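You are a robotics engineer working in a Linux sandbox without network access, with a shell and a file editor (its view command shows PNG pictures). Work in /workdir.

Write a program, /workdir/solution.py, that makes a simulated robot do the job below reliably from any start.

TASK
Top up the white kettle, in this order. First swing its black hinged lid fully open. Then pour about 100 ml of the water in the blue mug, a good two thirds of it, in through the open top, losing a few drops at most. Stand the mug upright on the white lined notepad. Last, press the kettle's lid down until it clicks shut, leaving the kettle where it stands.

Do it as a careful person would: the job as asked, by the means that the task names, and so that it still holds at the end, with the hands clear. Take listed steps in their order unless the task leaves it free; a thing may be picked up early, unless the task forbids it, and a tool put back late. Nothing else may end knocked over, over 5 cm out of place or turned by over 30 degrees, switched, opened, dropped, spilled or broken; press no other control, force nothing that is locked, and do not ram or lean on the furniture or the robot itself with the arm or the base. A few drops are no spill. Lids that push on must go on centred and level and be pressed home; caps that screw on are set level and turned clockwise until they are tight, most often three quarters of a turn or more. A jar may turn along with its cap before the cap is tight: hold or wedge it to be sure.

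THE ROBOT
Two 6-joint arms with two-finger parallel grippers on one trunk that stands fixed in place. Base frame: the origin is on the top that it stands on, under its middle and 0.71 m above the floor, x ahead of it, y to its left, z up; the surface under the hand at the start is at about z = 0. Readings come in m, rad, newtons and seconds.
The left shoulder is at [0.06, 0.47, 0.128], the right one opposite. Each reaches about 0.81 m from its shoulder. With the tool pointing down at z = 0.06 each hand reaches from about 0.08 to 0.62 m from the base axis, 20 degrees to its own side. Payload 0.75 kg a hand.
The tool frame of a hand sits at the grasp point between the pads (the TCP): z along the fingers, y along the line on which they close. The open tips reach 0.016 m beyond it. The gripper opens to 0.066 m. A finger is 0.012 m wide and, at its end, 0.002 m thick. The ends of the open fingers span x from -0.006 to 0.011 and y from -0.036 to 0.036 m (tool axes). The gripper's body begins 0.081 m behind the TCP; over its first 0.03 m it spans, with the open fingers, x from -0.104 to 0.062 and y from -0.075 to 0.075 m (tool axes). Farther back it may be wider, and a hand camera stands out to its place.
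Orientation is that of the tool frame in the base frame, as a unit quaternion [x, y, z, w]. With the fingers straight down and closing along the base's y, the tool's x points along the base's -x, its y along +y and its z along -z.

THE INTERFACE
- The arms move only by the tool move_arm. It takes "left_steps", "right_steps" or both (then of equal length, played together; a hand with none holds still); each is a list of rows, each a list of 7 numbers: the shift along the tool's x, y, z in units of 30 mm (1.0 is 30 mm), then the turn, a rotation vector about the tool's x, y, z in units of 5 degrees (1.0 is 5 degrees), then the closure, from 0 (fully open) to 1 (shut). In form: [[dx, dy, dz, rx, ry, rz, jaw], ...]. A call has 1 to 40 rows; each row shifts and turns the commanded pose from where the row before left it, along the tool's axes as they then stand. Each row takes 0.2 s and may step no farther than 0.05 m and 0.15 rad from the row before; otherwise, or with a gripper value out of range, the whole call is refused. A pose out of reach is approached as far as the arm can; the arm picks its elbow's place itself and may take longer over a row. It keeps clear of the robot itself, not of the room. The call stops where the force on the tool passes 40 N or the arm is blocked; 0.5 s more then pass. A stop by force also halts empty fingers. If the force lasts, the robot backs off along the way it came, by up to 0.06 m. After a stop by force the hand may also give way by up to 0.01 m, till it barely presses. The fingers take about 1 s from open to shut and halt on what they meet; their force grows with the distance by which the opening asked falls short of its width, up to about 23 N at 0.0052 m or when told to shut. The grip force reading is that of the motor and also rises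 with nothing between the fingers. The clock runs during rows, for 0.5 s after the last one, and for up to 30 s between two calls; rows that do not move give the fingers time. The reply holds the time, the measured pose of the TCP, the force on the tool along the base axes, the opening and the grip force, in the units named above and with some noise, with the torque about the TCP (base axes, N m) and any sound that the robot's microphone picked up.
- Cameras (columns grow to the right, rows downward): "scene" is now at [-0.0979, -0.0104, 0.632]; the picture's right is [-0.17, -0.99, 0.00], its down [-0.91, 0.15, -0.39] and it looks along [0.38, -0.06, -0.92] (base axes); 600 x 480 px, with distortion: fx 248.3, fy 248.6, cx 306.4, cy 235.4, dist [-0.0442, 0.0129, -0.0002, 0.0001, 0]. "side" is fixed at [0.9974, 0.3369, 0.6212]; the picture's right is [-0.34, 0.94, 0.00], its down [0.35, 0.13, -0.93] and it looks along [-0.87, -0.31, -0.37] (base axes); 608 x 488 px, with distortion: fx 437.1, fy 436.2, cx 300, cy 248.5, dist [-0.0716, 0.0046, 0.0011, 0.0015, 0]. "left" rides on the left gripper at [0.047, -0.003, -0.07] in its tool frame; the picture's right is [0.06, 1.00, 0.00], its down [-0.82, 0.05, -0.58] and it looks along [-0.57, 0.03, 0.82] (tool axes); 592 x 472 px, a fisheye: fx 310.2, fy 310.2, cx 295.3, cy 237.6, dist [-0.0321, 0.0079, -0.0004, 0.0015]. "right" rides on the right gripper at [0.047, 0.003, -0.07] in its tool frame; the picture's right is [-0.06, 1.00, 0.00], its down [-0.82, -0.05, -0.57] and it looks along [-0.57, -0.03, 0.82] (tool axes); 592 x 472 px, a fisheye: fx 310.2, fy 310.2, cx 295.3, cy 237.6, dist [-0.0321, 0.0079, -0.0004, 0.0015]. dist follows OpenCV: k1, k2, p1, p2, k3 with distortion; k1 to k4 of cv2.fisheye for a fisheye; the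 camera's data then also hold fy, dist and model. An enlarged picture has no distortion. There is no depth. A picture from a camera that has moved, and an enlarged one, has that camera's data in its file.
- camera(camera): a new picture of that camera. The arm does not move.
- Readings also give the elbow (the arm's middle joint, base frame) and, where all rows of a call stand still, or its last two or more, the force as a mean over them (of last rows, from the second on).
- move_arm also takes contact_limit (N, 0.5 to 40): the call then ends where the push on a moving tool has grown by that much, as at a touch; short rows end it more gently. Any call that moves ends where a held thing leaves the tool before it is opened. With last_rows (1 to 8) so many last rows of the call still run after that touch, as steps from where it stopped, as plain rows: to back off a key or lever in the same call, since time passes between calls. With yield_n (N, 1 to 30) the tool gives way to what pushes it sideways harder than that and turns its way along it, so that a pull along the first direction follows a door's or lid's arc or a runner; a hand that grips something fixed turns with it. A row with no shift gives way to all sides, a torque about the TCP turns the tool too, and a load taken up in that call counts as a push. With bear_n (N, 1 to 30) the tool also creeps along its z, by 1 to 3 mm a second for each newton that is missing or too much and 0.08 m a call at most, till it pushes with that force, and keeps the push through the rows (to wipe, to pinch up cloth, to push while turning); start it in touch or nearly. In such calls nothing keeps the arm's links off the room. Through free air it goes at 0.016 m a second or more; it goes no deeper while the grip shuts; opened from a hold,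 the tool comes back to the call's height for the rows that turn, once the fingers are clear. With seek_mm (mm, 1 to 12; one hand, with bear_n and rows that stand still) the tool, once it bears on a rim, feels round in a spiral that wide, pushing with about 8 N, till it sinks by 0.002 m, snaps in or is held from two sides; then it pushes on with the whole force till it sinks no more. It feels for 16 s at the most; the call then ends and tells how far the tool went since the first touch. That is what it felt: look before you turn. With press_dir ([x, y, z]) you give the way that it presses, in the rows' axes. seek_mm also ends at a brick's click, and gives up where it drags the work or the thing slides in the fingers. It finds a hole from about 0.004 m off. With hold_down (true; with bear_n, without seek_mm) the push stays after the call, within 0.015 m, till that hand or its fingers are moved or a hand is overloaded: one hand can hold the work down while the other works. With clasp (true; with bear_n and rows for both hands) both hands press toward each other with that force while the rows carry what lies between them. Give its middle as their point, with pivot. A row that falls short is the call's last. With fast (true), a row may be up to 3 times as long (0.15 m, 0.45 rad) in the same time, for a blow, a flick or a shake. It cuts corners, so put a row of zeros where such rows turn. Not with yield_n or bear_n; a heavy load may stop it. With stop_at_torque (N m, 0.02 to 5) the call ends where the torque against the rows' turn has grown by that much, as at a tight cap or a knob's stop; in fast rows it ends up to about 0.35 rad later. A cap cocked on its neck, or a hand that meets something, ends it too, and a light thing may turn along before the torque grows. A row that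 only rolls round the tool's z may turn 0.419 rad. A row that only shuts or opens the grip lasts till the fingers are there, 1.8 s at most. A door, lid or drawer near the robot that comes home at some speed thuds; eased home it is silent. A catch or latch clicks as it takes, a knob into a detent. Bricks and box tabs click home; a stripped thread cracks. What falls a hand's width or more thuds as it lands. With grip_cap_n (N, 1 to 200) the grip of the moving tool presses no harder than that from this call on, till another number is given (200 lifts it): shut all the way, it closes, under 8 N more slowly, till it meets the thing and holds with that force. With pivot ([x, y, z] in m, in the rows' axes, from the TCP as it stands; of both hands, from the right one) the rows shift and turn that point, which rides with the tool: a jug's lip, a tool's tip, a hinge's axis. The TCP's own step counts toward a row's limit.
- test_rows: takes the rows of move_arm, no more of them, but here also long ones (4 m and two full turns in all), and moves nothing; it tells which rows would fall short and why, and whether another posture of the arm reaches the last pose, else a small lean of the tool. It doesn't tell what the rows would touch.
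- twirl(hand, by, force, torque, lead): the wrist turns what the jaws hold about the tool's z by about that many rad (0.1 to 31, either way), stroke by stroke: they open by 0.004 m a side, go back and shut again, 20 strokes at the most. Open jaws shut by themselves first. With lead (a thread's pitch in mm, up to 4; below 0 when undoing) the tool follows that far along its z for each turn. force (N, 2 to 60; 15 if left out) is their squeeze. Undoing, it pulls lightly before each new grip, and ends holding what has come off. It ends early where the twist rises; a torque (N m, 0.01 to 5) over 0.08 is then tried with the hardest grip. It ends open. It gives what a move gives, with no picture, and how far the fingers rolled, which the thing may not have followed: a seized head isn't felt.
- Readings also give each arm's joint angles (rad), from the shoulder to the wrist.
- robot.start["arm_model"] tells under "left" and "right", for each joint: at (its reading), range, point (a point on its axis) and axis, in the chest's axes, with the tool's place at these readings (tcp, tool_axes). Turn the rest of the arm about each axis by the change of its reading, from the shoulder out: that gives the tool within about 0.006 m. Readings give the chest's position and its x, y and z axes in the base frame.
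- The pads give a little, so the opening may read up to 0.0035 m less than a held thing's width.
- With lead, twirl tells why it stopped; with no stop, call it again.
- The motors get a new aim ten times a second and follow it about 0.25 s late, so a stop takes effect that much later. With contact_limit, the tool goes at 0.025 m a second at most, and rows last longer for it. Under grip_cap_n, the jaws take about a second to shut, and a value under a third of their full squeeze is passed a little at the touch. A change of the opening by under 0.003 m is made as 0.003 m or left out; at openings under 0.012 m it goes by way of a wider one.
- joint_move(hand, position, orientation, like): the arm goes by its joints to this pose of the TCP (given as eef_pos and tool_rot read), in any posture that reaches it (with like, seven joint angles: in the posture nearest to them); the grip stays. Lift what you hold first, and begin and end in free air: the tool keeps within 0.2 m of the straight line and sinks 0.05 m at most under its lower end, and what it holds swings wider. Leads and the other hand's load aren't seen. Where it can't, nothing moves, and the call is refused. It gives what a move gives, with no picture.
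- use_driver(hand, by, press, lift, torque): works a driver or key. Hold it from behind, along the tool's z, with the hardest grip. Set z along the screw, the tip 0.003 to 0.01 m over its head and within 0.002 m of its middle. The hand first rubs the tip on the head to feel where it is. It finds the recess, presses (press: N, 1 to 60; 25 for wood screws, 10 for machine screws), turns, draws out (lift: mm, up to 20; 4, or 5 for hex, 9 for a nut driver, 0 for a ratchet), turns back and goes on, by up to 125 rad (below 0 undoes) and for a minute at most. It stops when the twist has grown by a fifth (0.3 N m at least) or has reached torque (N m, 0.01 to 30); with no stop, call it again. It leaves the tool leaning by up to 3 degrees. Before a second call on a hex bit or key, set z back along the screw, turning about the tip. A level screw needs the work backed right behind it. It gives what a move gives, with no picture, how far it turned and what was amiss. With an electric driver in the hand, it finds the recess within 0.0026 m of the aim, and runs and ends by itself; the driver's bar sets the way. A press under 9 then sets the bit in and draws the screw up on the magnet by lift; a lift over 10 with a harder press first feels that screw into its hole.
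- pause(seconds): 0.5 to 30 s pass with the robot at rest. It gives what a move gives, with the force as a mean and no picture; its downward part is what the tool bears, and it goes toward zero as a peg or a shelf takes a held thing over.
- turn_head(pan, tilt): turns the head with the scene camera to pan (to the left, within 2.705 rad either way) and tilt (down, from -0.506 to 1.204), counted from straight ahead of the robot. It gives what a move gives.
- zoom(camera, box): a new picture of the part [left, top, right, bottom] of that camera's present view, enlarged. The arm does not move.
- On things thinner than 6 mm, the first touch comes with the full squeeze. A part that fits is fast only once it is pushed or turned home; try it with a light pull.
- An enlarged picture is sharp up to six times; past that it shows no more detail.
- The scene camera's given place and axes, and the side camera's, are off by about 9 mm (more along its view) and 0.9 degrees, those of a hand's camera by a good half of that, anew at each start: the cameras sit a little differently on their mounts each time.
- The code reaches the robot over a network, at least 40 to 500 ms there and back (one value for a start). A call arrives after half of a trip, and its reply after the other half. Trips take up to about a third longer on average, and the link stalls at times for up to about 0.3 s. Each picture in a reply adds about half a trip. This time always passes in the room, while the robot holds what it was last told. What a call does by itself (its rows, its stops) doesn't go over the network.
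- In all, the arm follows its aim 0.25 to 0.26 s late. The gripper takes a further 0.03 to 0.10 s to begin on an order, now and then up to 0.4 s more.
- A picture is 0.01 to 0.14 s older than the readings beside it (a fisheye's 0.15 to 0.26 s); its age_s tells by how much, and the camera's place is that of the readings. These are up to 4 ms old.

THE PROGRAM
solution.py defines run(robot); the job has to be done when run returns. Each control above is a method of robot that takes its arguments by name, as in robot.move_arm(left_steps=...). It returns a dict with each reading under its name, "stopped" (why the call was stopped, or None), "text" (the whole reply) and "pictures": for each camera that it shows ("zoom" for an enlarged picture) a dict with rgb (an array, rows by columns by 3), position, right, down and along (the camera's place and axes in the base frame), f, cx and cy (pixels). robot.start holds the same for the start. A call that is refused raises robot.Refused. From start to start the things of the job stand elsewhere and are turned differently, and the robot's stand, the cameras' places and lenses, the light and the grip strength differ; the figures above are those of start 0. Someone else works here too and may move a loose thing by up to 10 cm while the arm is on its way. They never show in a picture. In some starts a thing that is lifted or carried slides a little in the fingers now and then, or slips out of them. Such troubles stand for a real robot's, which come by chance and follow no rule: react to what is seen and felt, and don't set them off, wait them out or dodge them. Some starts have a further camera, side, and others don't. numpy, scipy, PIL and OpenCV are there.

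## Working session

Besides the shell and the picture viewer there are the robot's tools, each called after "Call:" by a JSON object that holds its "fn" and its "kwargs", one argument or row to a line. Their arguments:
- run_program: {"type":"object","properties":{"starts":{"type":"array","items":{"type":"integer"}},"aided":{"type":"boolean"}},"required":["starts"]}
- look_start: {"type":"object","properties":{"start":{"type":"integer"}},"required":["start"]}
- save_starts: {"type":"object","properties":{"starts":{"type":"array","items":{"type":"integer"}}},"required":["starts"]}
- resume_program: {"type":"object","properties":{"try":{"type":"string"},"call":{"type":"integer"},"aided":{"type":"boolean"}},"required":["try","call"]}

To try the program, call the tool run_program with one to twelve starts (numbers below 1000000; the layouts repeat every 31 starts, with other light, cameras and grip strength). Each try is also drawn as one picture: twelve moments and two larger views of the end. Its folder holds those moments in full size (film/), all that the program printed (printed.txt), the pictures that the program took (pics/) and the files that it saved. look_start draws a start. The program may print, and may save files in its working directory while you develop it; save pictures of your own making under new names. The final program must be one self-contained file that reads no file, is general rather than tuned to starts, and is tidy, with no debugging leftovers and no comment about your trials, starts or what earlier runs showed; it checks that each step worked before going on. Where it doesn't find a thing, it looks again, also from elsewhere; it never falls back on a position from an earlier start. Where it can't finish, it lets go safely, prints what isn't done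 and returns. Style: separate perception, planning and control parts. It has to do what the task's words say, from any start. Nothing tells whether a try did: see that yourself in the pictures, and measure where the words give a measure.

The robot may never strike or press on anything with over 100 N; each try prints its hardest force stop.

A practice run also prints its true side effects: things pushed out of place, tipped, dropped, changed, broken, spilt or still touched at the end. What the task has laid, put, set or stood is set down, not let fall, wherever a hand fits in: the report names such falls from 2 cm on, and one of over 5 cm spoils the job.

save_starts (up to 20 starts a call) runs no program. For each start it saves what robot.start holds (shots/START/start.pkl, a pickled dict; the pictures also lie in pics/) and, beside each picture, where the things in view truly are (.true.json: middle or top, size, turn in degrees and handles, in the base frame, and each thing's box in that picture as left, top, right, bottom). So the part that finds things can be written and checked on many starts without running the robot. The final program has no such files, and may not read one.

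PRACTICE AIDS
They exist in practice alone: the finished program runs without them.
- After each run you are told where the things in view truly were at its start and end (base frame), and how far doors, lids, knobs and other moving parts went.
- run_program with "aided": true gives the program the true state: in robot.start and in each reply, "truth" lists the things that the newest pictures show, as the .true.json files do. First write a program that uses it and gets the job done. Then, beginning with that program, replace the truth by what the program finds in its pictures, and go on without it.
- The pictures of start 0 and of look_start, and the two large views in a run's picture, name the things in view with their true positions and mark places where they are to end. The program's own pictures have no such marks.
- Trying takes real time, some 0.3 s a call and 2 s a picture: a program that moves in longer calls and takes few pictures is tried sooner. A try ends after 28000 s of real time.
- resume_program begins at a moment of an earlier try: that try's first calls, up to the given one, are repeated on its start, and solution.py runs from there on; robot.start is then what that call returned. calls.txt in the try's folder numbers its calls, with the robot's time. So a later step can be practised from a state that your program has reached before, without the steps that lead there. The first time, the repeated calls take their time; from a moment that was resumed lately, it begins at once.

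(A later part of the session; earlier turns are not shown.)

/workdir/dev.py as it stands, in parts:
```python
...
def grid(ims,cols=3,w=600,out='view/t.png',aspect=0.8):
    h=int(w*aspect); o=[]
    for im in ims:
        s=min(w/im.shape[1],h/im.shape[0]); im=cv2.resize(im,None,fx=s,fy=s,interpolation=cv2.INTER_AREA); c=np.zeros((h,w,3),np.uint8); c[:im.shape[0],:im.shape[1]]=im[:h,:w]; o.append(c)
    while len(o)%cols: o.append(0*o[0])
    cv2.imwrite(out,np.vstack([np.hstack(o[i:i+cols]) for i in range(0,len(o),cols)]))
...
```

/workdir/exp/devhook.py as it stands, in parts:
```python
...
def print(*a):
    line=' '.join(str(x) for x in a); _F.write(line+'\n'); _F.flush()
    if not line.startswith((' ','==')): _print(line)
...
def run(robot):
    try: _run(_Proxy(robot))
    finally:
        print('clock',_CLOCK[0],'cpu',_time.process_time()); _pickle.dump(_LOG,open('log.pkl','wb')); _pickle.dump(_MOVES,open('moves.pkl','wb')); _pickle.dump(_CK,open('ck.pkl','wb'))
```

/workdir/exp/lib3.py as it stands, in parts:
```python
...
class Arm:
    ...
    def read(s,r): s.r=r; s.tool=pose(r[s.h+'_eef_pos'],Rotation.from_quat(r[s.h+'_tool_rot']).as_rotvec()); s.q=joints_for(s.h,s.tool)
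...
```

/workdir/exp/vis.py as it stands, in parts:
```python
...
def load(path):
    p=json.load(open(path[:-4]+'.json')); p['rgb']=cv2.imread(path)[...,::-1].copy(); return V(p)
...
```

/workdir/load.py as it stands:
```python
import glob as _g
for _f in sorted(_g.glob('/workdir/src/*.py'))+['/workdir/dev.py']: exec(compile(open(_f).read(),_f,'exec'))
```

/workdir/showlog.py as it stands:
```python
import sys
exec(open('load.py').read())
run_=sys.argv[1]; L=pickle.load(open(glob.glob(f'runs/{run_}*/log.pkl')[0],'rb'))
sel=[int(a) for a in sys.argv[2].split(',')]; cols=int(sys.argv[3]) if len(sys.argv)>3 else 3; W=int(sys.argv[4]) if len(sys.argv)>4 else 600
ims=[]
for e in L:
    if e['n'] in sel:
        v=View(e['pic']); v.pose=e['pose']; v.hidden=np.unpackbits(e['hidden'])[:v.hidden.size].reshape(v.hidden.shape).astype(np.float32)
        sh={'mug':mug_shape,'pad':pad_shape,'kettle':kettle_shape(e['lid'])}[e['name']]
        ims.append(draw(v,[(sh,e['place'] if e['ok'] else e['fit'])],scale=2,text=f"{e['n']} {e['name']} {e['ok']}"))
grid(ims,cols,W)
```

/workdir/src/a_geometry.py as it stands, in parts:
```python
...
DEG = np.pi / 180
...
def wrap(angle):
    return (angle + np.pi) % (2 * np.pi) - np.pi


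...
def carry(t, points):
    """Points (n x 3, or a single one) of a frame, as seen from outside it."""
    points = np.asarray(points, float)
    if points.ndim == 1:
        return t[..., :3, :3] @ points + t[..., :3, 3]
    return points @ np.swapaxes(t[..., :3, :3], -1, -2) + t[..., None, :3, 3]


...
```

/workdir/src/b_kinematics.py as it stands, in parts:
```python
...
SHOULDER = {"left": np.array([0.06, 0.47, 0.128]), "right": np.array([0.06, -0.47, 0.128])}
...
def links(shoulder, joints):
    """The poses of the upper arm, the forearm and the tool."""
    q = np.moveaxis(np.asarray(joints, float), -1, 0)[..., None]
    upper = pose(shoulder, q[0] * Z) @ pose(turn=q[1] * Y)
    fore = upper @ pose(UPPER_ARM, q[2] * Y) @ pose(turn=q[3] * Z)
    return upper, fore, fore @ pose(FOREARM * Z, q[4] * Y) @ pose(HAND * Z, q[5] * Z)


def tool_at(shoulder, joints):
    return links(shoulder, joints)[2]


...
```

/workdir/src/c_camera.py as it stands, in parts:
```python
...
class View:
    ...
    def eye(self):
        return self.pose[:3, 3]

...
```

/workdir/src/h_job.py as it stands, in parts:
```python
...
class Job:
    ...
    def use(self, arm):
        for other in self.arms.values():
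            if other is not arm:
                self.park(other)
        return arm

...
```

Call:
{"fn": "run_program", "kwargs": {
  "starts": [18,1,9,21,6,15],
  "aided": true
}}

```text
start 18: the program ran to its end; ended at 218 s after 103 calls; force stops 0; side effects: none; picture: runs/017_start18/film.png
truly, at the start (base frame, m): kettle lid middle [0.294, -0.059, 0.199], turned to -0.0 degrees (shut 0.0, open 82.0); mug middle [0.101, -0.148, 0.048], turned -124.0 degrees; kettle middle [0.294, -0.031, 0.098], turned 89.0 degrees; scribble pad middle [0.367, -0.27, 0.005], turned 169.0 degrees; thick black marker middle [0.332, 0.503, 0.008], turned -97.0 degrees; long double marker cap middle [0.302, 0.483, 0.006], turned 81.0 degrees; broad pen nib middle [0.276, 0.466, 0.004], turned to 0.0 degrees (shut 0.0, open 2.0); grey twin-tip pen middle [0.337, 0.456, 0.004], turned -100.0 degrees; peach gel pen middle [0.346, 0.465, 0.005], turned -99.0 degrees; black sign pen middle [0.357, 0.439, 0.005], turned -99.0 degrees; black double marker middle [0.367, 0.472, 0.005], turned -99.0 degrees; black brush pen middle [0.373, 0.484, 0.005], turned -98.0 degrees; olive gel pen middle [0.333, 0.529, 0.004], turned -94.0 degrees; wooden pen tray middle [0.285, -0.55, 0.012], turned 0.0 degrees; frosted gel pen middle [0.3, 0.381, 0.004], turned -97.0 degrees; grey rollerball pen middle [0.334, 0.565, 0.005], turned -92.0 degrees
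truly, at the end (base frame, m): kettle lid middle [0.293, -0.056, 0.199], turned to -0.0 degrees (shut 0.0, open 82.0); mug middle [0.379, -0.278, 0.058], turned -40.0 degrees; kettle middle [0.293, -0.028, 0.098], turned 91.0 degrees; scribble pad middle [0.367, -0.27, 0.005], turned 169.0 degrees; long double marker cap middle [0.302, 0.483, 0.006], turned 81.0 degrees; thick black marker middle [0.332, 0.503, 0.008], turned -97.0 degrees; broad pen nib middle [0.276, 0.466, 0.004], turned to 0.0 degrees (shut 0.0, open 2.0); grey twin-tip pen middle [0.337, 0.456, 0.004], turned -100.0 degrees; peach gel pen middle [0.346, 0.465, 0.005], turned -99.0 degrees; black sign pen middle [0.357, 0.439, 0.005], turned -99.0 degrees; black double marker middle [0.367, 0.472, 0.005], turned -99.0 degrees; olive gel pen middle [0.333, 0.529, 0.004], turned -94.0 degrees; black brush pen middle [0.373, 0.484, 0.005], turned -98.0 degrees; wooden pen tray middle [0.285, -0.55, 0.012], turned 0.0 degrees; frosted gel pen middle [0.3, 0.381, 0.004], turned -97.0 degrees; grey rollerball pen middle [0.334, 0.565, 0.005], turned -92.0 degrees
truly, parts that move: kettle lid turns from 0 (shut) to 82 (open) degrees: -0 at the start, -0 to 82 on the way, -0 at the end; broad pen nib turns from 0 (shut) to 2 (open) degrees: 0 at the start, 0 to 0 on the way, 0 at the end; kettle switch turns from 0 (shut) to 14 (open) degrees: -0 at the start, -0 to -0 on the way, 0 at the end; right table drawer slides from 0 (shut) to 280 (open) mm: 0 at the start, 0 to 0 on the way, 0 at the end
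open_lid: the left arm was stopped: stopped in row 26 (left hand): the held thing left the tool; the commanded pose is now the measured one
poured about 100 of 135 ml
Done.
clock 218.1 cpu 45.6495623

start 1: the program ran to its end; ended at 270 s after 140 calls; force stops 0; side effects: none; picture: runs/017_start1/film.png
truly, at the start (base frame, m): kettle lid middle [0.318, 0.018, 0.199], turned to -0.0 degrees (shut 0.0, open 82.0); mug middle [0.065, -0.261, 0.048], turned 174.0 degrees; kettle middle [0.309, -0.008, 0.098], turned -108.0 degrees; scribble pad middle [0.256, -0.26, 0.005], turned 163.0 degrees; frosted gel pen middle [0.3, 0.431, 0.004], turned -97.0 degrees; grey twin-tip pen middle [0.337, 0.506, 0.004], turned -100.0 degrees; black sign pen middle [0.357, 0.489, 0.005], turned -99.0 degrees; broad pen nib middle [0.276, 0.516, 0.004], turned to 0.0 degrees (shut 0.0, open 2.0); long double marker cap middle [0.302, 0.533, 0.006], turned 81.0 degrees; peach gel pen middle [0.346, 0.515, 0.005], turned -99.0 degrees; thick black marker middle [0.332, 0.553, 0.008], turned -97.0 degrees; white gel pen middle [0.286, 0.406, 0.004], turned -90.0 degrees; grey twin marker middle [0.324, 0.376, 0.011], turned -88.0 degrees; black double marker middle [0.367, 0.522, 0.005], turned -99.0 degrees; white gel pen cap middle [0.34, 0.406, 0.004], turned -90.0 degrees; black charcoal pencil middle [0.308, 0.391, 0.004], turned -88.0 degrees
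truly, at the end (base frame, m): kettle lid middle [0.319, 0.018, 0.199], turned to -0.0 degrees (shut 0.0, open 82.0); mug middle [0.277, -0.252, 0.058], turned 18.0 degrees; kettle middle [0.309, -0.008, 0.098], turned -108.0 degrees; scribble pad middle [0.256, -0.26, 0.005], turned 163.0 degrees; wooden pen tray middle [0.285, -0.5, 0.012], turned 0.0 degrees; frosted gel pen middle [0.3, 0.431, 0.004], turned -97.0 degrees; black sign pen middle [0.357, 0.489, 0.005], turned -99.0 degrees; grey twin-tip pen middle [0.337, 0.506, 0.004], turned -100.0 degrees; broad pen nib middle [0.276, 0.516, 0.004], turned to 0.0 degrees (shut 0.0, open 2.0); grey twin marker middle [0.324, 0.376, 0.011], turned -88.0 degrees; white gel pen middle [0.286, 0.406, 0.004], turned -90.0 degrees; long double marker cap middle [0.302, 0.533, 0.006], turned 81.0 degrees; peach gel pen middle [0.346, 0.515, 0.005], turned -99.0 degrees; short grey twin marker cap middle [0.26, 0.373, 0.011], turned 92.0 degrees; black charcoal pencil middle [0.308, 0.391, 0.004], turned -88.0 degrees; thick black marker middle [0.332, 0.553, 0.008], turned -97.0 degrees
truly, parts that move: kettle lid turns from 0 (shut) to 82 (open) degrees: -0 at the start, -0 to 82 on the way, -0 at the end; broad pen nib turns from 0 (shut) to 2 (open) degrees: 0 at the start, 0 to 0 on the way, 0 at the end; kettle switch turns from 0 (shut) to 14 (open) degrees: -0 at the start, -0 to -0 on the way, 0 at the end; right table drawer slides from 0 (shut) to 280 (open) mm: 0 at the start, 0 to 0 on the way, 0 at the end
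poured about 100 of 136 ml
Done.
clock 270.3 cpu 40.706191772

start 9: the program ran to its end; ended at 178 s after 84 calls; force stops 0; side effects: none; picture: runs/017_start9/film.png
truly, at the start (base frame, m): kettle lid middle [0.445, 0.039, 0.199], turned to -0.0 degrees (shut 0.0, open 82.0); mug middle [0.107, -0.168, 0.048], turned 157.0 degrees; kettle middle [0.453, 0.012, 0.098], turned -72.0 degrees; scribble pad middle [0.329, -0.28, 0.005], turned 42.0 degrees; thick black marker middle [0.332, 0.503, 0.008], turned -97.0 degrees; long double marker cap middle [0.302, 0.483, 0.006], turned 81.0 degrees; broad pen nib middle [0.276, 0.466, 0.004], turned to 0.0 degrees (shut 0.0, open 2.0); grey twin-tip pen middle [0.337, 0.456, 0.004], turned -100.0 degrees; peach gel pen middle [0.346, 0.465, 0.005], turned -99.0 degrees; black double marker middle [0.367, 0.472, 0.005], turned -99.0 degrees; black sign pen middle [0.357, 0.439, 0.005], turned -99.0 degrees; olive gel pen middle [0.333, 0.529, 0.004], turned -94.0 degrees; black brush pen middle [0.373, 0.484, 0.005], turned -98.0 degrees; wooden pen tray middle [0.285, -0.55, 0.012], turned 0.0 degrees; grey rollerball pen middle [0.334, 0.565, 0.005], turned -92.0 degrees; frosted gel pen middle [0.3, 0.381, 0.004], turned -97.0 degrees
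truly, at the end (base frame, m): kettle lid middle [0.46, -0.011, 0.256], turned to 82.0 degrees (shut 0.0, open 82.0); mug middle [0.334, -0.232, 0.058], turned 117.0 degrees; kettle middle [0.453, 0.01, 0.098], turned -74.0 degrees; scribble pad middle [0.329, -0.28, 0.005], turned 42.0 degrees; thick black marker middle [0.332, 0.503, 0.008], turned -97.0 degrees; long double marker cap middle [0.302, 0.483, 0.006], turned 81.0 degrees; broad pen nib middle [0.276, 0.466, 0.004], turned to 0.0 degrees (shut 0.0, open 2.0); grey twin-tip pen middle [0.337, 0.456, 0.004], turned -100.0 degrees; peach gel pen middle [0.346, 0.465, 0.005], turned -99.0 degrees; black double marker middle [0.367, 0.472, 0.005], turned -99.0 degrees; black sign pen middle [0.357, 0.439, 0.005], turned -99.0 degrees; wooden pen tray middle [0.285, -0.55, 0.012], turned 0.0 degrees; olive gel pen middle [0.333, 0.529, 0.004], turned -94.0 degrees; black brush pen middle [0.373, 0.484, 0.005], turned -98.0 degrees; grey rollerball pen middle [0.334, 0.565, 0.005], turned -92.0 degrees; frosted gel pen middle [0.3, 0.381, 0.004], turned -97.0 degrees
truly, parts that move: kettle lid turns from 0 (shut) to 82 (open) degrees: -0 at the start, -0 to 82 on the way, 82 at the end; broad pen nib turns from 0 (shut) to 2 (open) degrees: 0 at the start, 0 to 0 on the way, 0 at the end; kettle switch turns from 0 (shut) to 14 (open) degrees: -0 at the start, -0 to -0 on the way, 0 at the end; right table drawer slides from 0 (shut) to 280 (open) mm: 0 at the start, 0 to 0 on the way, 0 at the end
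pour_water: the mug is not to be made out in the fingers
pour_water: the pad is not to be seen
pour_water: the pad is not to be seen
pour_water: the pad is not to be seen
pour_water: the pad is not to be seen
Not done: pour the water, stand the mug on the pad, shut the lid, clear the hands
clock 177.8 cpu 80.118932441

start 21: the program ran to its end; ended at 265 s after 126 calls; force stops 1, the hardest at 40 N; side effects: mug tipped; mug is still touched; picture: runs/017_start21/film.png
truly, at the start (base frame, m): kettle lid middle [0.438, 0.138, 0.199], turned to -0.0 degrees (shut 0.0, open 82.0); mug middle [0.052, -0.106, 0.048], turned 174.0 degrees; kettle middle [0.466, 0.13, 0.098], turned -14.0 degrees; scribble pad middle [0.405, -0.2, 0.005], turned 105.0 degrees; grey twin marker middle [0.324, 0.426, 0.011], turned -88.0 degrees; wooden pen tray middle [0.285, -0.45, 0.012], turned 0.0 degrees; short grey twin marker cap middle [0.26, 0.424, 0.011], turned 92.0 degrees; frosted gel pen middle [0.3, 0.481, 0.004], turned -97.0 degrees; blue gel pen middle [0.29, 0.414, 0.009], turned -89.0 degrees; white gel pen middle [0.286, 0.456, 0.004], turned -90.0 degrees; long grey twin marker cap middle [0.363, 0.427, 0.012], turned -88.0 degrees; black charcoal pencil middle [0.308, 0.441, 0.004], turned -88.0 degrees; red twin marker middle [0.323, 0.432, 0.005], turned -88.0 degrees; white gel pen cap middle [0.34, 0.456, 0.004], turned -90.0 degrees; blue gel pen cap middle [0.35, 0.416, 0.009], turned -89.0 degrees; red gel pen middle [0.293, 0.42, 0.004], turned -88.0 degrees
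truly, at the end (base frame, m): kettle lid middle [0.487, 0.126, 0.256], turned to 81.8 degrees (shut 0.0, open 82.0); mug middle [0.092, 0.014, 0.049], turned -119.0 degrees; kettle middle [0.466, 0.131, 0.098], turned -14.0 degrees; scribble pad middle [0.405, -0.2, 0.005], turned 105.0 degrees; grey twin marker middle [0.324, 0.426, 0.011], turned -88.0 degrees; short grey twin marker cap middle [0.26, 0.424, 0.011], turned 92.0 degrees; frosted gel pen middle [0.3, 0.481, 0.004], turned -97.0 degrees; blue gel pen middle [0.29, 0.414, 0.009], turned -89.0 degrees; wooden pen tray middle [0.285, -0.45, 0.012], turned 0.0 degrees; white gel pen middle [0.286, 0.456, 0.004], turned -90.0 degrees; black charcoal pencil middle [0.308, 0.441, 0.004], turned -88.0 degrees; red twin marker middle [0.323, 0.432, 0.005], turned -88.0 degrees; long grey twin marker cap middle [0.363, 0.427, 0.012], turned -88.0 degrees; red gel pen middle [0.293, 0.42, 0.004], turned -88.0 degrees; blue gel pen cap middle [0.35, 0.416, 0.009], turned -89.0 degrees; dark sketching pencil middle [0.319, 0.409, 0.004], turned -90.0 degrees
truly, parts that move: kettle lid turns from 0 (shut) to 82 (open) degrees: -0 at the start, -0 to 82 on the way, 81.8 at the end; kettle switch turns from 0 (shut) to 14 (open) degrees: -0 at the start, -0 to -0 on the way, 0 at the end; right table drawer slides from 0 (shut) to 280 (open) mm: 0 at the start, 0 to 0 on the way, 0 at the end
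pour_water: the left arm was stopped: stopped in row 2 (left hand): the force on the tool passed its limit at 40 N (the readings are from after the stop); the commanded pose is now the measured one
poured about 98 of 139 ml
stand_mug: the right arm was stopped: stopped in row 12 (right hand): the held thing left the tool; the commanded pose is now the measured one
stand_mug: the mug is not to be seen
stand_mug: the mug is not to be seen
stand_mug: the mug is not to be seen
stand_mug: the mug is not to be seen
Not done: stand the mug on the pad, shut the lid, clear the hands
clock 265.0 cpu 117.882607138

start 6: the program ran to its end; ended at 183 s after 91 calls; force stops 0; side effects: none; picture: runs/017_start6/film.png
truly, at the start (base frame, m): kettle lid middle [0.422, -0.02, 0.199], turned to -0.0 degrees (shut 0.0, open 82.0); mug middle [0.086, -0.187, 0.048], turned -89.0 degrees; kettle middle [0.444, -0.003, 0.098], turned 39.0 degrees; scribble pad middle [0.351, -0.276, 0.005], turned 116.0 degrees; thick black marker middle [0.332, 0.503, 0.008], turned -97.0 degrees; long double marker cap middle [0.302, 0.483, 0.006], turned 81.0 degrees; broad pen nib middle [0.276, 0.466, 0.004], turned to 0.0 degrees (shut 0.0, open 2.0); grey twin-tip pen middle [0.337, 0.456, 0.004], turned -100.0 degrees; peach gel pen middle [0.346, 0.465, 0.005], turned -99.0 degrees; black sign pen middle [0.357, 0.439, 0.005], turned -99.0 degrees; black double marker middle [0.367, 0.472, 0.005], turned -99.0 degrees; black brush pen middle [0.373, 0.484, 0.005], turned -98.0 degrees; olive gel pen middle [0.333, 0.529, 0.004], turned -94.0 degrees; wooden pen tray middle [0.285, -0.55, 0.012], turned 0.0 degrees; frosted gel pen middle [0.3, 0.381, 0.004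], turned -97.0 degrees; grey rollerball pen middle [0.334, 0.565, 0.005], turned -92.0 degrees
truly, at the end (base frame, m): kettle lid middle [0.419, -0.018, 0.199], turned to -0.0 degrees (shut 0.0, open 82.0); mug middle [0.356, -0.265, 0.058], turned 118.0 degrees; kettle middle [0.442, -0.001, 0.098], turned 38.0 degrees; scribble pad middle [0.351, -0.276, 0.005], turned 116.0 degrees; long double marker cap middle [0.302, 0.483, 0.006], turned 81.0 degrees; thick black marker middle [0.332, 0.503, 0.008], turned -97.0 degrees; broad pen nib middle [0.276, 0.466, 0.004], turned to 0.0 degrees (shut 0.0, open 2.0); grey twin-tip pen middle [0.337, 0.456, 0.004], turned -100.0 degrees; peach gel pen middle [0.346, 0.465, 0.005], turned -99.0 degrees; black sign pen middle [0.357, 0.439, 0.005], turned -99.0 degrees; black double marker middle [0.367, 0.472, 0.005], turned -99.0 degrees; black brush pen middle [0.373, 0.484, 0.005], turned -98.0 degrees; olive gel pen middle [0.333, 0.529, 0.004], turned -94.0 degrees; frosted gel pen middle [0.3, 0.381, 0.004], turned -97.0 degrees; wooden pen tray middle [0.285, -0.55, 0.012], turned 0.0 degrees; aqua click pen middle [0.399, 0.506, 0.005], turned -104.0 degrees
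truly, parts that move: kettle lid turns from 0 (shut) to 82 (open) degrees: -0 at the start, -0 to 82 on the way, -0 at the end; broad pen nib turns from 0 (shut) to 2 (open) degrees: 0 at the start, 0 to 0 on the way, 0 at the end; kettle switch turns from 0 (shut) to 14 (open) degrees: -0 at the start, -0 to -0 on the way, 0 at the end; right table drawer slides from 0 (shut) to 280 (open) mm: 0 at the start, 0 to 0 on the way, 0 at the end
poured about 101 of 136 ml
Done.
clock 183.2 cpu 29.256828792

start 15: the program ran to its end; ended at 248 s after 110 calls; force stops 0; side effects: none; picture: runs/017_start15/film.png
truly, at the start (base frame, m): kettle lid middle [0.38, 0.08, 0.199], turned to -0.0 degrees (shut 0.0, open 82.0); mug middle [0.144, 0.015, 0.048], turned 96.0 degrees; kettle middle [0.407, 0.07, 0.098], turned -20.0 degrees; scribble pad middle [0.39, -0.256, 0.005], turned -1.0 degrees; grey twin marker middle [0.324, 0.426, 0.011], turned -88.0 degrees; wooden pen tray middle [0.285, -0.45, 0.012], turned 0.0 degrees; short grey twin marker cap middle [0.26, 0.424, 0.011], turned 92.0 degrees; frosted gel pen middle [0.3, 0.481, 0.004], turned -97.0 degrees; blue gel pen middle [0.29, 0.414, 0.009], turned -89.0 degrees; white gel pen middle [0.286, 0.456, 0.004], turned -90.0 degrees; long grey twin marker cap middle [0.363, 0.427, 0.012], turned -88.0 degrees; black charcoal pencil middle [0.308, 0.441, 0.004], turned -88.0 degrees; red twin marker middle [0.323, 0.432, 0.005], turned -88.0 degrees; white gel pen cap middle [0.34, 0.456, 0.004], turned -90.0 degrees; blue gel pen cap middle [0.35, 0.416, 0.009], turned -89.0 degrees; red gel pen middle [0.293, 0.42, 0.004], turned -88.0 degrees
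truly, at the end (base frame, m): kettle lid middle [0.381, 0.08, 0.199], turned to -0.0 degrees (shut 0.0, open 82.0); mug middle [0.404, -0.241, 0.058], turned 65.0 degrees; kettle middle [0.406, 0.069, 0.098], turned -22.0 degrees; scribble pad middle [0.39, -0.256, 0.005], turned -1.0 degrees; wooden pen tray middle [0.285, -0.45, 0.012], turned 0.0 degrees; grey twin marker middle [0.324, 0.426, 0.011], turned -88.0 degrees; short grey twin marker cap middle [0.26, 0.424, 0.011], turned 92.0 degrees; blue gel pen middle [0.29, 0.414, 0.009], turned -89.0 degrees; frosted gel pen middle [0.3, 0.481, 0.004], turned -97.0 degrees; long grey twin marker cap middle [0.363, 0.427, 0.012], turned -88.0 degrees; white gel pen middle [0.286, 0.456, 0.004], turned -90.0 degrees; black charcoal pencil middle [0.308, 0.441, 0.004], turned -88.0 degrees; red twin marker middle [0.323, 0.432, 0.005], turned -88.0 degrees; blue gel pen cap middle [0.35, 0.416, 0.009], turned -89.0 degrees; red gel pen middle [0.293, 0.42, 0.004], turned -88.0 degrees; dark sketching pencil middle [0.319, 0.409, 0.004], turned -90.0 degrees
truly, parts that move: kettle lid turns from 0 (shut) to 82 (open) degrees: -0 at the start, -0 to 81.9 on the way, -0 at the end; kettle switch turns from 0 (shut) to 14 (open) degrees: -0 at the start, -0 to -0 on the way, 0 at the end; right table drawer slides from 0 (shut) to 280 (open) mm: 0 at the start, 0 to 0 on the way, 0 at the end
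poured about 105 of 134 ml
Done.
clock 247.9 cpu 37.420606046
```

```bash
cd /workdir; echo "#### 9"; sed -n '/== take_mug/,/pad is not/p' runs/017_start9/log.txt | cut -c1-130; echo "#### 21"; sed -n '/== pour_water/,/mug is not/p' runs/017_start21/log.txt | cut -c1-130 | grep -v "mv . 0.0[0-9]* *\[[ -]*[0-3]\.[0-9]* *-\?[0-3]\.[0-9]* *-\?[0-3]\."
```

```text
#### 9
== take_mug @21 right  cpu 19
    22 mv r 0.03  [ 0.7 -0.7 -1.3 -0.5 -0.5 -0.3]
  23 t56 right mug ok 0.98 n121 h1.0 err [ 6.  -2.9 -0.5] tilt 0.0/0
    24 mv r 0.03  [2.  0.9 1.8 0.8 0.  0.4]
  25 t62 right mug ok 0.90 n96 h1.0 err [ 3.3 -4.7 -0.5] tilt 0.0/0
    26 mv r 0.01  [ 0.2 -0.9  2.5  0.1 -0.4 -0.2]
  27 t64 right mug ok 0.98 n48 hNone err [ 2.7 -5.2 -0.5] tilt 0.0/0
    28 mv r 0.01  [-0.5  1.9  1.   0.   0.2  0.2]
    29 mv r 0.01  [ 0.6  0.6 -0.4 -0.1 -0.2  0.2]
    fingers right (0,) 0.0036
  31 t69 right mug NO 1.00 n22 hNone err [ 0.7 -7.7 -0.5] tilt 0.1/0 grip r36.9 z76.7 lean0.0
  31 t69 right mug NO 1.00 n22 hNone err [ 0.7 -7.7 -0.5] tilt 0.1/0 grip r36.9 z76.7 lean0.0
  31 t69 right mug NO 1.00 n22 hNone err [ 0.7 -7.7 -0.5] tilt 0.1/0 grip r36.9 z76.7 lean0.0
pour_water: the mug is not to be made out in the fingers
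== take_stock @31   cpu 21
    32 mv r 0.01  [-0.2 -4.3 -9.1 -1.5  0.1 -0.3]
  34 t73 scene kettle ok 0.81 n162 h0.98 err [-1.5  0.1  0. ] tilt 0.0/0 yaw -0.1 lid 82.0 at [0.453, 0.01] -74.0
  35 t73 scene pad NO 0.92 n12 hNone err [1.8 0.3 0. ] tilt 0.0/0
pour_water: the pad is not to be seen
#### 21
== pour_water @24   cpu 18
  26 t57 left kettle ok 0.84 n108 h0.92 err [-3.9  1.7  0. ] tilt 0.0/0 yaw -1.6 lid 81.9 at [0.466, 0.131] -14.0
== take_mug @26 left  cpu 21
  28 t65 left mug ok 0.98 n87 h0.93 err [-1.1 -5.6 -0.5] tilt 0.0/0
  30 t70 left mug ok 0.88 n92 h1.0 err [-2.7 -4.9 -0.5] tilt 0.0/0
  32 t72 left mug ok 0.97 n91 hNone err [-3.2 -4.9 -0.5] tilt 0.0/0
    fingers left (0,) 0.0048
  36 t77 left mug ok 0.94 n59 hNone err [-3.6 -4.4  0.5] tilt 1.1/0 grip r36.0 z77.2 lean1.5
    37 mv l 0.01  [ 0.9  1.8 -5.8  1.1 -0.2  0.2]
  38 t80 left mug ok 0.89 n56 hNone err [-3.6 -4.8  0.5] tilt 1.0/1 grip r36.1 z77.9 lean0.9
     ! 39 stopped in row 2 (left hand): the force on the tool passed its limit at 40 N (the readings are from after the stop); the
pour_water: the left arm was stopped: stopped in row 2 (left hand): the force on the tool passed its limit at 40 N (the readings a
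== take_stock @39   cpu 26
  41 t82 scene kettle ok 0.69 n111 h0.83 err [-3.4 -0.8  0. ] tilt 0.0/0 yaw -1.2 lid 81.9 at [0.466, 0.131] -14.0
  42 t82 scene pad ok 0.98 n42 hNone err [2.3 1.2 0. ] tilt 0.0/0
== pour_water @42   cpu 27
    43 mv l 0.016  [ 1.   2.3 -5.1  1.   0.4  0.3]
  45 t87 left mug ok 0.92 n58 hNone err [-3.  -7.2  0.5] tilt 0.6/1 grip r36.1 z78.1 lean0.8
    water_seen 138.7039269611236
== tip @45 left lip 146 askew 45 way 90 0.0 0.02 to 78.3 cpu 27
  47 t93 scene kettle ok 0.90 n72 hNone err [-3.4 -0.9  0. ] tilt 0.0/0 yaw -1.1 lid 81.9 at [0.466, 0.131] -14.0
  48 t93 left mug ok 0.94 n58 hNone err [ 1.6 -5.6  2.6] tilt 49.0/49 grip r36.1 z79.1 lean0.3
    49 mv l 0.004  [-2.   3.6  6.1 -0.2 -0.7 -0.2]
  53 t104 left mug ok 0.90 n56 hNone err [ 2.7 -2.3  3.2] tilt 78.5/78 grip r35.9 z78.2 lean0.7
    54 mv l 0.01  [-1.8  2.4  4.8 -0.3 -0.1  0.1]
    57 mv l 0.01  [ 5.1 -3.2 -9.1  0.3  1.  -0.1]
   reached 78.47 holds 23.3
  59 t116 left mug ok 0.90 n56 hNone err [-2.9 -9.1  0.7] tilt 0.6/2 grip r35.9 z79.0 lean0.3
    water_seen 40.67615282643196
poured about 98 of 139 ml
== stand_mug @59   cpu 29
  60 t116 scene pad ok 1.00 n80 hNone err [2.6 0.9 0. ] tilt 0.0/0
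== pass_mug @60 left  cpu 30
== set_down @61 left  cpu 30
    62 mv l 0.016  [-0.5  0.6 10.5 -1.1 -0.3  0.1]
  63 t122 left mug ok 0.90 n56 hNone err [ -3.  -10.3   1.2] tilt 1.5/2 grip r35.9 z79.4 lean0.0
    66 mv l 0.004 T [-1.2 -0.5 -0.6  0.4 -0.3  0.1]
    67 mv l 0.004 T [-1.  -1.   1.3  0.1 -0.1  0.2]
    68 mv l 0.004 T [-0.8 -1.1  4.4  0.  -0.1  0.4]
    fingers left (0.04,) 0.0398
    70 mv l 0.01  [-1.7  2.4 -7.8  1.   0.2  0.5]
  71 t135 left mug ok 0.95 n94 hNone err [-3.3 -9.7 -0.5] tilt 0.0/0
    72 mv l 0.03  [-1.1  4.9 -3.3 -1.  -0.   0. ]
== take_mug @72 right  cpu 31
  74 t145 right mug ok 0.96 n118 h1.0 err [ 2.1  0.8 -0.5] tilt 0.0/0
  76 t148 right mug ok 0.93 n110 h1.0 err [-3.  -1.5 -0.5] tilt 0.0/0
  78 t150 right mug ok 0.96 n109 h1.0 err [-3.6 -1.4 -0.5] tilt 0.0/0
    fingers right (0,) 0.005
  84 t157 right mug ok 0.99 n80 h1.0 err [-4.1 -1.8 -1.5] tilt 0.2/0 grip r36.5 z80.1 lean0.4
     ! 85 stopped in row 12 (right hand): the held thing left the tool; the commanded pose is now the measured one
stand_mug: the right arm was stopped: stopped in row 12 (right hand): the held thing left the tool; the commanded pose is now the 
== take_stock @85   cpu 34
  87 t161 scene kettle ok 0.62 n74 h0.82 err [-3.2 -0.2  0. ] tilt 0.0/0 yaw -1.0 lid 81.8 at [0.466, 0.131] -14.0
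  88 t161 scene mug NO 0.08 n6 h0.0 err [ 67.7 -23.   -2.5] tilt 0.0/39
    89 mv r 0.03  [-3.3 -4.8 -3.6  1.2  0.1 -0.2]
stand_mug: the mug is not to be seen
```

View /workdir/runs/017_start21/film.png

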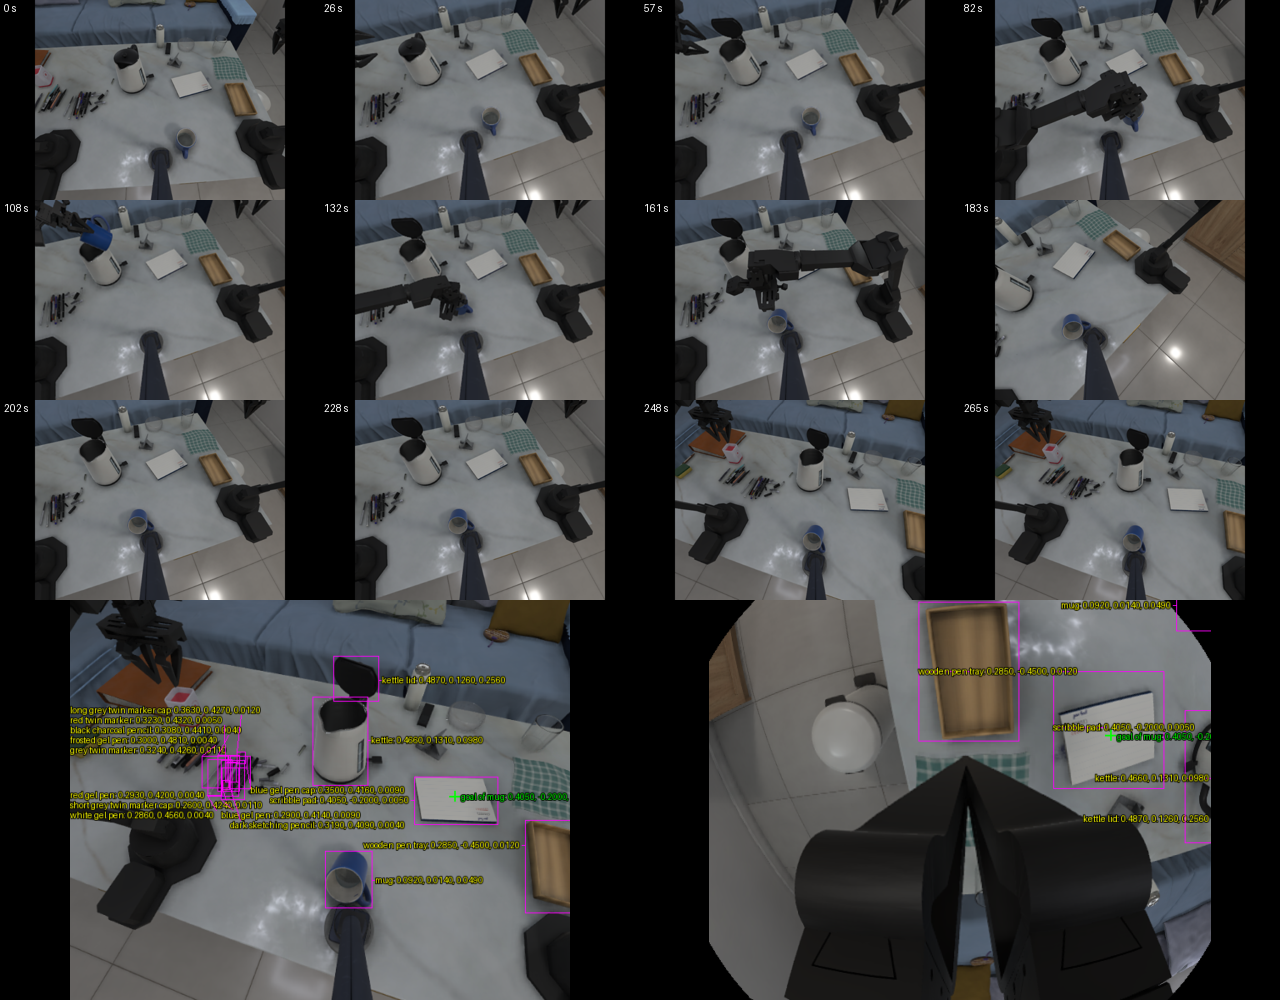

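```bash
cd /workdir; cat > showmv.py <<'EOF'
import sys
exec(open('load.py').read())
M=pickle.load(open(glob.glob(f'runs/{sys.argv[1]}*/moves.pkl')[0],'rb')); a,b=int(sys.argv[2]),int(sys.argv[3])
for m in M:
    if a<=m['n']<=b:
        S=SHOULDER[m['hand']]
        print(m['n'],m['hand'][0],len(m['aims'])-1,'ok' if m['ok'] else 'STOP','pos',tool_at(S,m['after'])[:3,3].round(3),'q',(m['after']/DEG).round(0),'dq',((m['aims'][-1]-m['aims'][0])/DEG).round(1),'err',((m['after']-m['aims'][-1])/DEG).round(1),'gap',m['gap'],'F',m['force'])
EOF
export OMP_NUM_THREADS=1; python showmv.py 017_start21 33 44; python showmv.py 017_start21 77 86; python showmv.py 017_start18 14 22; python - <<'EOF'
import subprocess,cv2,numpy as np
ims=[]
for r,n in (('017_start21','78,84,88'),('017_start9','27,31')):
    subprocess.run(['python','showlog.py',r,n,'3','600']); ims.append(cv2.imread('view/t.png')[:480])
cv2.imwrite('view/t.png',np.vstack(ims))
EOF
```

```text
33 l 7 ok pos [ 0.069 -0.064  0.084] q [ -89.   40.   57.   -1.   84. -105.] dq [-0.2  1.4  7.8  0.2 -8.6 -0.5] err [-0.   0.4  0.3  0.7 -0.2  0. ] gap 0.04 F [0.5, -9.1, 5.8]
34 l 2 ok pos [ 0.069 -0.064  0.082] q [ -88.   40.   57.   -2.   84. -105.] dq [ 0.1  0.2  0.3 -0.7 -0.3 -0.2] err [-0.   0.4 -0.   0.8  0.1  0.1] gap 0.04 F [-0.9, 8.6, 1.9]
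35 l 3 ok pos [ 0.069 -0.064  0.082] q [ -88.   40.   57.   -2.   84. -105.] dq [0. 0. 0. 0. 0. 0.] err [-0.   0.4  0.   0.8 -0.  -0. ] gap 0.0048 F [-0.9, 8.6, 2.6]
37 l 13 ok pos [ 0.071 -0.063  0.185] q [ -88.   43.   32.   -2.  106. -104.] dq [  0.8   1.9 -24.8  -1.1  22.1   1. ] err [-0.3  1.1  0.4  1.   0.2 -0.3] gap 0.0048 F [-2.0, 21.9, -11.8]
39 l 2 STOP pos [ 0.069 -0.065  0.167] q [ -88.   43.   36.   -2.  103. -104.] dq [-0.6 -3.1  4.5  0.8 -3.2 -0.2] err [-0.1  4.3 -0.7  0.6  0.4  0. ] gap 0.0048 F [-0.4, -8.6, 1.5]
43 l 13 ok pos [ 0.231 -0.025  0.19 ] q [ -70.   39.   38.   -2.  105. -116.] dq [ 18.1  -5.8   1.5   0.3   1.1 -12.3] err [-0.   2.1  0.6 -0.2  0.   0.1] gap 0.0048 F [12.3, -33.8, 5.9]
44 l 2 ok pos [ 0.232 -0.025  0.19 ] q [ -70.   38.   40.   -2.  102. -117.] dq [-0.  -2.   3.8  0.  -3.2  0.1] err [ 0.2  2.8 -0.8 -0.5  0.8 -0.1] gap 0.0048 F [11.5, -36.1, 5.7]
77 r 4 ok pos [0.143 0.019 0.129] q [80. 28. 68.  1. 83.  0.] dq [ 0.8  0.1  4.6 -1.1 -5.   1.4] err [-0.1  0.6 -0.7 -0.4  0.8  0. ] gap 0.04 F [1.4, 2.3, 5.5]
79 r 6 ok pos [0.142 0.02  0.083] q [80. 30. 74.  1. 75.  0.] dq [ 0.1  1.9  5.5  0.1 -7.6 -0. ] err [-0.   0.5 -0.3 -0.7  0.5  0.2] gap 0.04 F [1.3, 3.9, 4.6]
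80 r 2 ok pos [0.141 0.019 0.082] q [80. 30. 74.  1. 75.  0.] dq [-0.3  0.2  0.2  0.4 -0.4 -0.2] err [ 0.2  0.3 -0.4 -0.8  0.7  0.3] gap 0.04 F [-0.5, 2.4, 4.3]
81 r 2 ok pos [0.144 0.02  0.079] q [80. 30. 75.  1. 74.  0.] dq [-0.2  0.2  0.  -0.6 -0.2  0.1] err [ 0.2  0.1  0.  -0.3  0.2  0.1] gap 0.04 F [-0.2, 2.5, 5.5]
82 r 2 ok pos [0.142 0.02  0.081] q [80. 31. 74.  1. 75.  1.] dq [ 0.5  0.1 -1.  -0.1  1.   0.3] err [ 0.1  0.2  0.2 -0.6  0.2  0.3] gap 0.04 F [-1.8, -17.4, -1.9]
83 r 3 ok pos [0.142 0.02  0.081] q [80. 31. 73.  1. 75.  1.] dq [0. 0. 0. 0. 0. 0.] err [ 0.1  0.5 -0.2 -0.7  0.6  0.6] gap 0.005 F [-0.6, -6.8, 2.8]
85 r 13 STOP pos [0.142 0.02  0.178] q [80. 29. 57.  1. 94.  0.] dq [ -0.5  -2.1 -17.9   0.5  20.2  -0.3] err [ 0.3  0.9  1.8 -0.6 -1.2  0.1] gap 0.0 F [1.7, 9.8, 4.8]
14 l 6 ok pos [ 0.296 -0.068  0.231] q [-62.  32.  47. -14.  77.  28.] dq [-1.2  3.9  0.9  0.2 -4.6  0.1] err [0.1 0.1 0.2 0.7 0.4 0.2] gap 0.0401 F [-4.7, 11.1, -1.2]
15 l 2 ok pos [ 0.295 -0.073  0.231] q [-62.  33.  46. -13.  76.  27.] dq [-0.3  0.3 -0.5  0.3 -0.8 -0.7] err [ 0.   0.4 -0.2  0.7  0.7 -0.1] gap 0.0401 F [-3.1, 6.5, 0.2]
16 l 3 ok pos [ 0.294 -0.072  0.222] q [-62.  32.  48. -14.  75.  28.] dq [ 0.3 -1.5  1.2 -0.4 -0.3  1.1] err [-0.3  1.8  0.1  0.9  0.1  0. ] gap 0.0401 F [10.2, -20.1, 7.4]
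17 l 3 ok pos [ 0.296 -0.072  0.225] q [-62.  33.  47. -14.  76.  28.] dq [ 0.3 -0.2 -1.6  0.3  1.  -0.9] err [-0.4  2.1  1.1  0.6 -0.5  0.3] gap 0.0401 F [-0.1, -3.4, -6.5]
18 l 2 ok pos [ 0.296 -0.071  0.229] q [-62.  33.  47. -14.  76.  28.] dq [-0.3 -0.3 -0.4  0.1  0.2  0.5] err [-0.1  2.4  0.7  0.5 -0.1 -0.1] gap 0.0401 F [1.8, -3.0, -6.4]
19 l 3 ok pos [ 0.296 -0.07   0.234] q [-62.  32.  46. -13.  76.  28.] dq [0. 0. 0. 0. 0. 0.] err [-0.2  1.9  0.6  0.9  0.   0. ] gap 0.0235 F [2.5, -2.9, 0.2]
20 l 26 STOP pos [0.29  0.023 0.288] q [ -46.    4.  115. -120.   55.  130.] dq [  15.6  -26.    69.5 -106.5  -20.2  102.6] err [-0.   0.2  0.1  0.7 -0.7 -0.1] gap 0.0 F [0.2, -0.2, -0.7]
21 l 3 ok pos [0.289 0.023 0.288] q [ -46.    4.  115. -120.   56.  130.] dq [0. 0. 0. 0. 0. 0.] err [ 0.   0.  -0.   0.2  0.1 -0.1] gap 0.0401 F [-0.8, 0.0, 1.0]
22 l 10 ok pos [0.29  0.093 0.288] q [ -37.   -3.  126. -115.   64.  129.] dq [ 9.6 -8.8 10.2  5.7  8.9 -1.7] err [-0.1  1.1 -0.1 -0.5  0.1  0.6] gap 0.0401 F [9.2, -10.0, -2.8]
```

View /workdir/view/t.png

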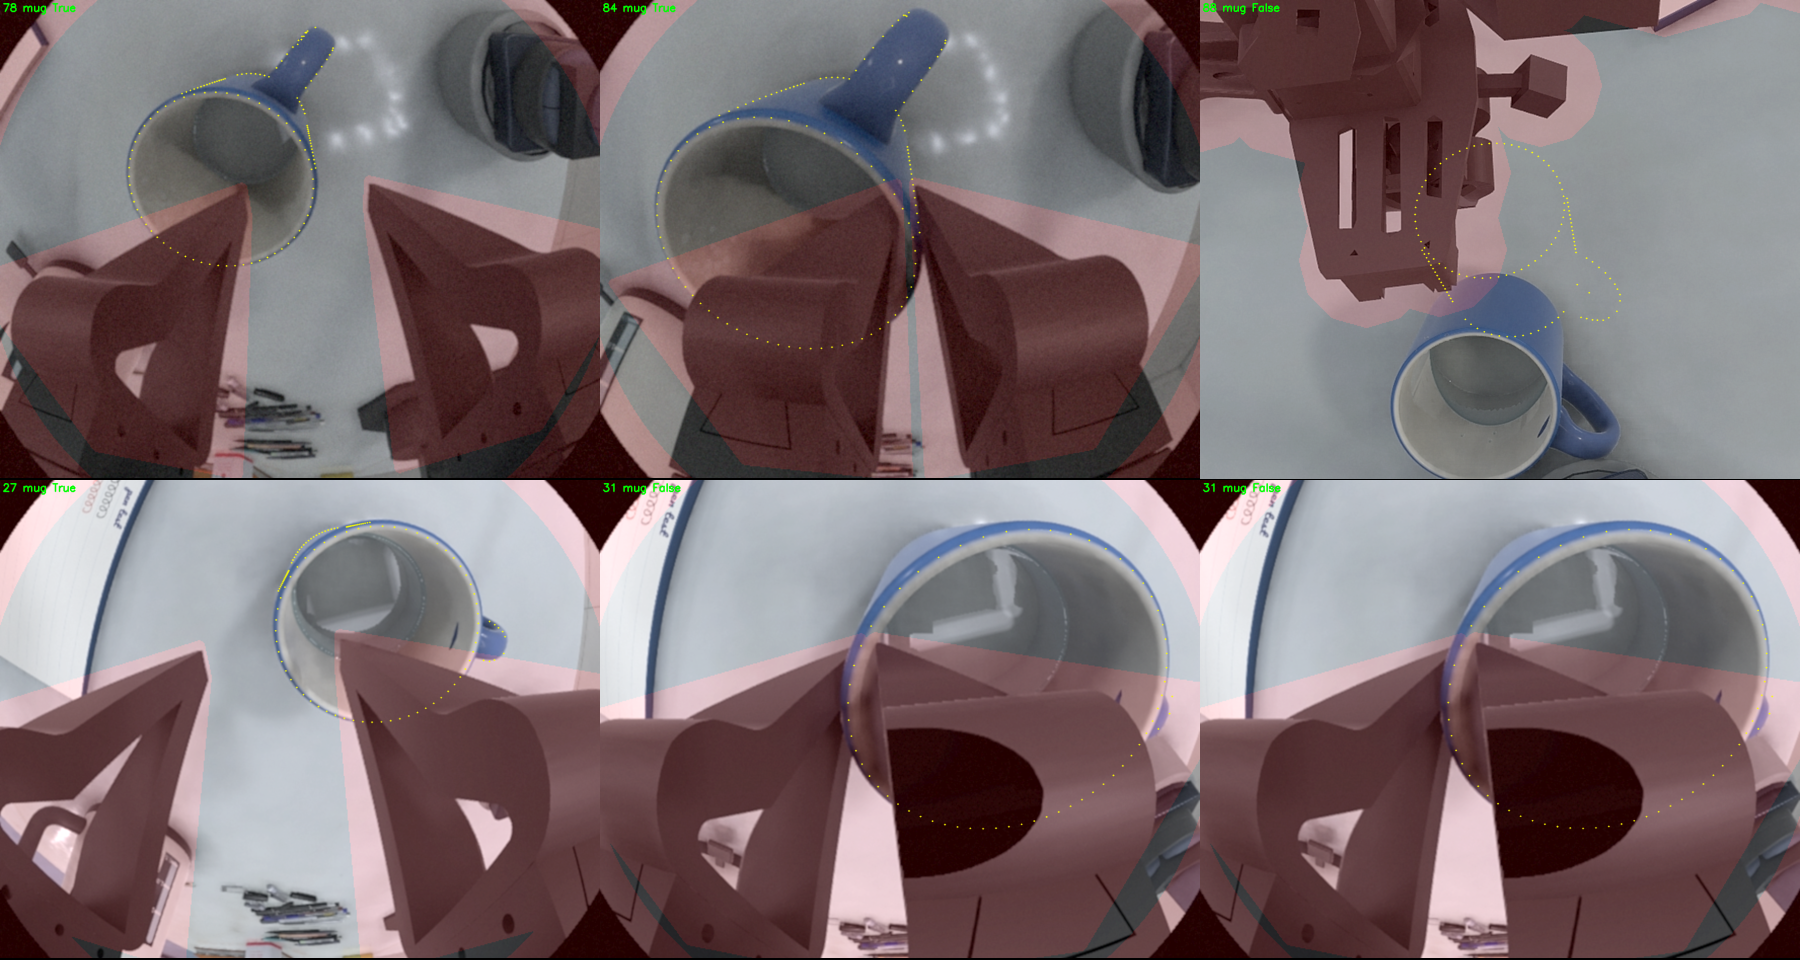

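```bash
cd /workdir; cat > exp/t_fric.py <<'EOF'
exec(open('load.py').read())
import matplotlib; matplotlib.use('Agg'); import matplotlib.pyplot as plt
R=[]
for f in sorted(glob.glob('runs/*/moves.pkl')):
    for m in pickle.load(open(f,'rb')):
        if m['ok'] and not m['touch'] and len(m['aims'])>4 and np.abs(m['aims'][-1]-m['aims'][0]).max()>0.01: m['run']=f.split('/')[1]; R.append(m)
print(len(R))
def levers(q):
    def h(q):
        u,f,t=links(np.zeros(3),q); return np.stack([carry(u,np.array([0.02,0,0.2]))[...,2],carry(f,0.15*Z)[...,2],carry(t,-0.12*Z)[...,2],carry(t,0.03*Z)[...,2]],-1)
    return np.stack([(h(q+1e-5*np.eye(6)[j])-h(q))/1e-5 for j in range(6)],-2)
q=np.array([m['after'] for m in R]); e=np.array([wrap(m['after']-m['aims'][-1]) for m in R])/DEG
d=np.array([wrap(m['aims'][-1]-m['aims'][-4]) for m in R])/DEG; mug=np.array([m['mug'] for m in R]); G=levers(q)
fig,ax=plt.subplots(2,3,figsize=(16,9))
for j,a in enumerate(ax.ravel()):
    x=G[:,j,2] if j not in (0,5) else d[:,j]
    for mk,sel in (('o',~mug),('x',mug)): a.scatter(x[sel],e[sel,j],c=np.clip(d[sel,j],-1,1),cmap='coolwarm',marker=mk,vmin=-1,vmax=1,s=22)
    a.set_title(str(j)); a.grid()
plt.tight_layout(); plt.savefig('view/t.png',dpi=90)
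EOF
OMP_NUM_THREADS=1 python exp/t_fric.py
```

```text
Traceback (most recent call last):
  File "/workdir/exp/t_fric.py", line 2, in <module>
    import matplotlib; matplotlib.use('Agg'); import matplotlib.pyplot as plt
    ^^^^^^^^^^^^^^^^^
ModuleNotFoundError: No module named 'matplotlib'
```

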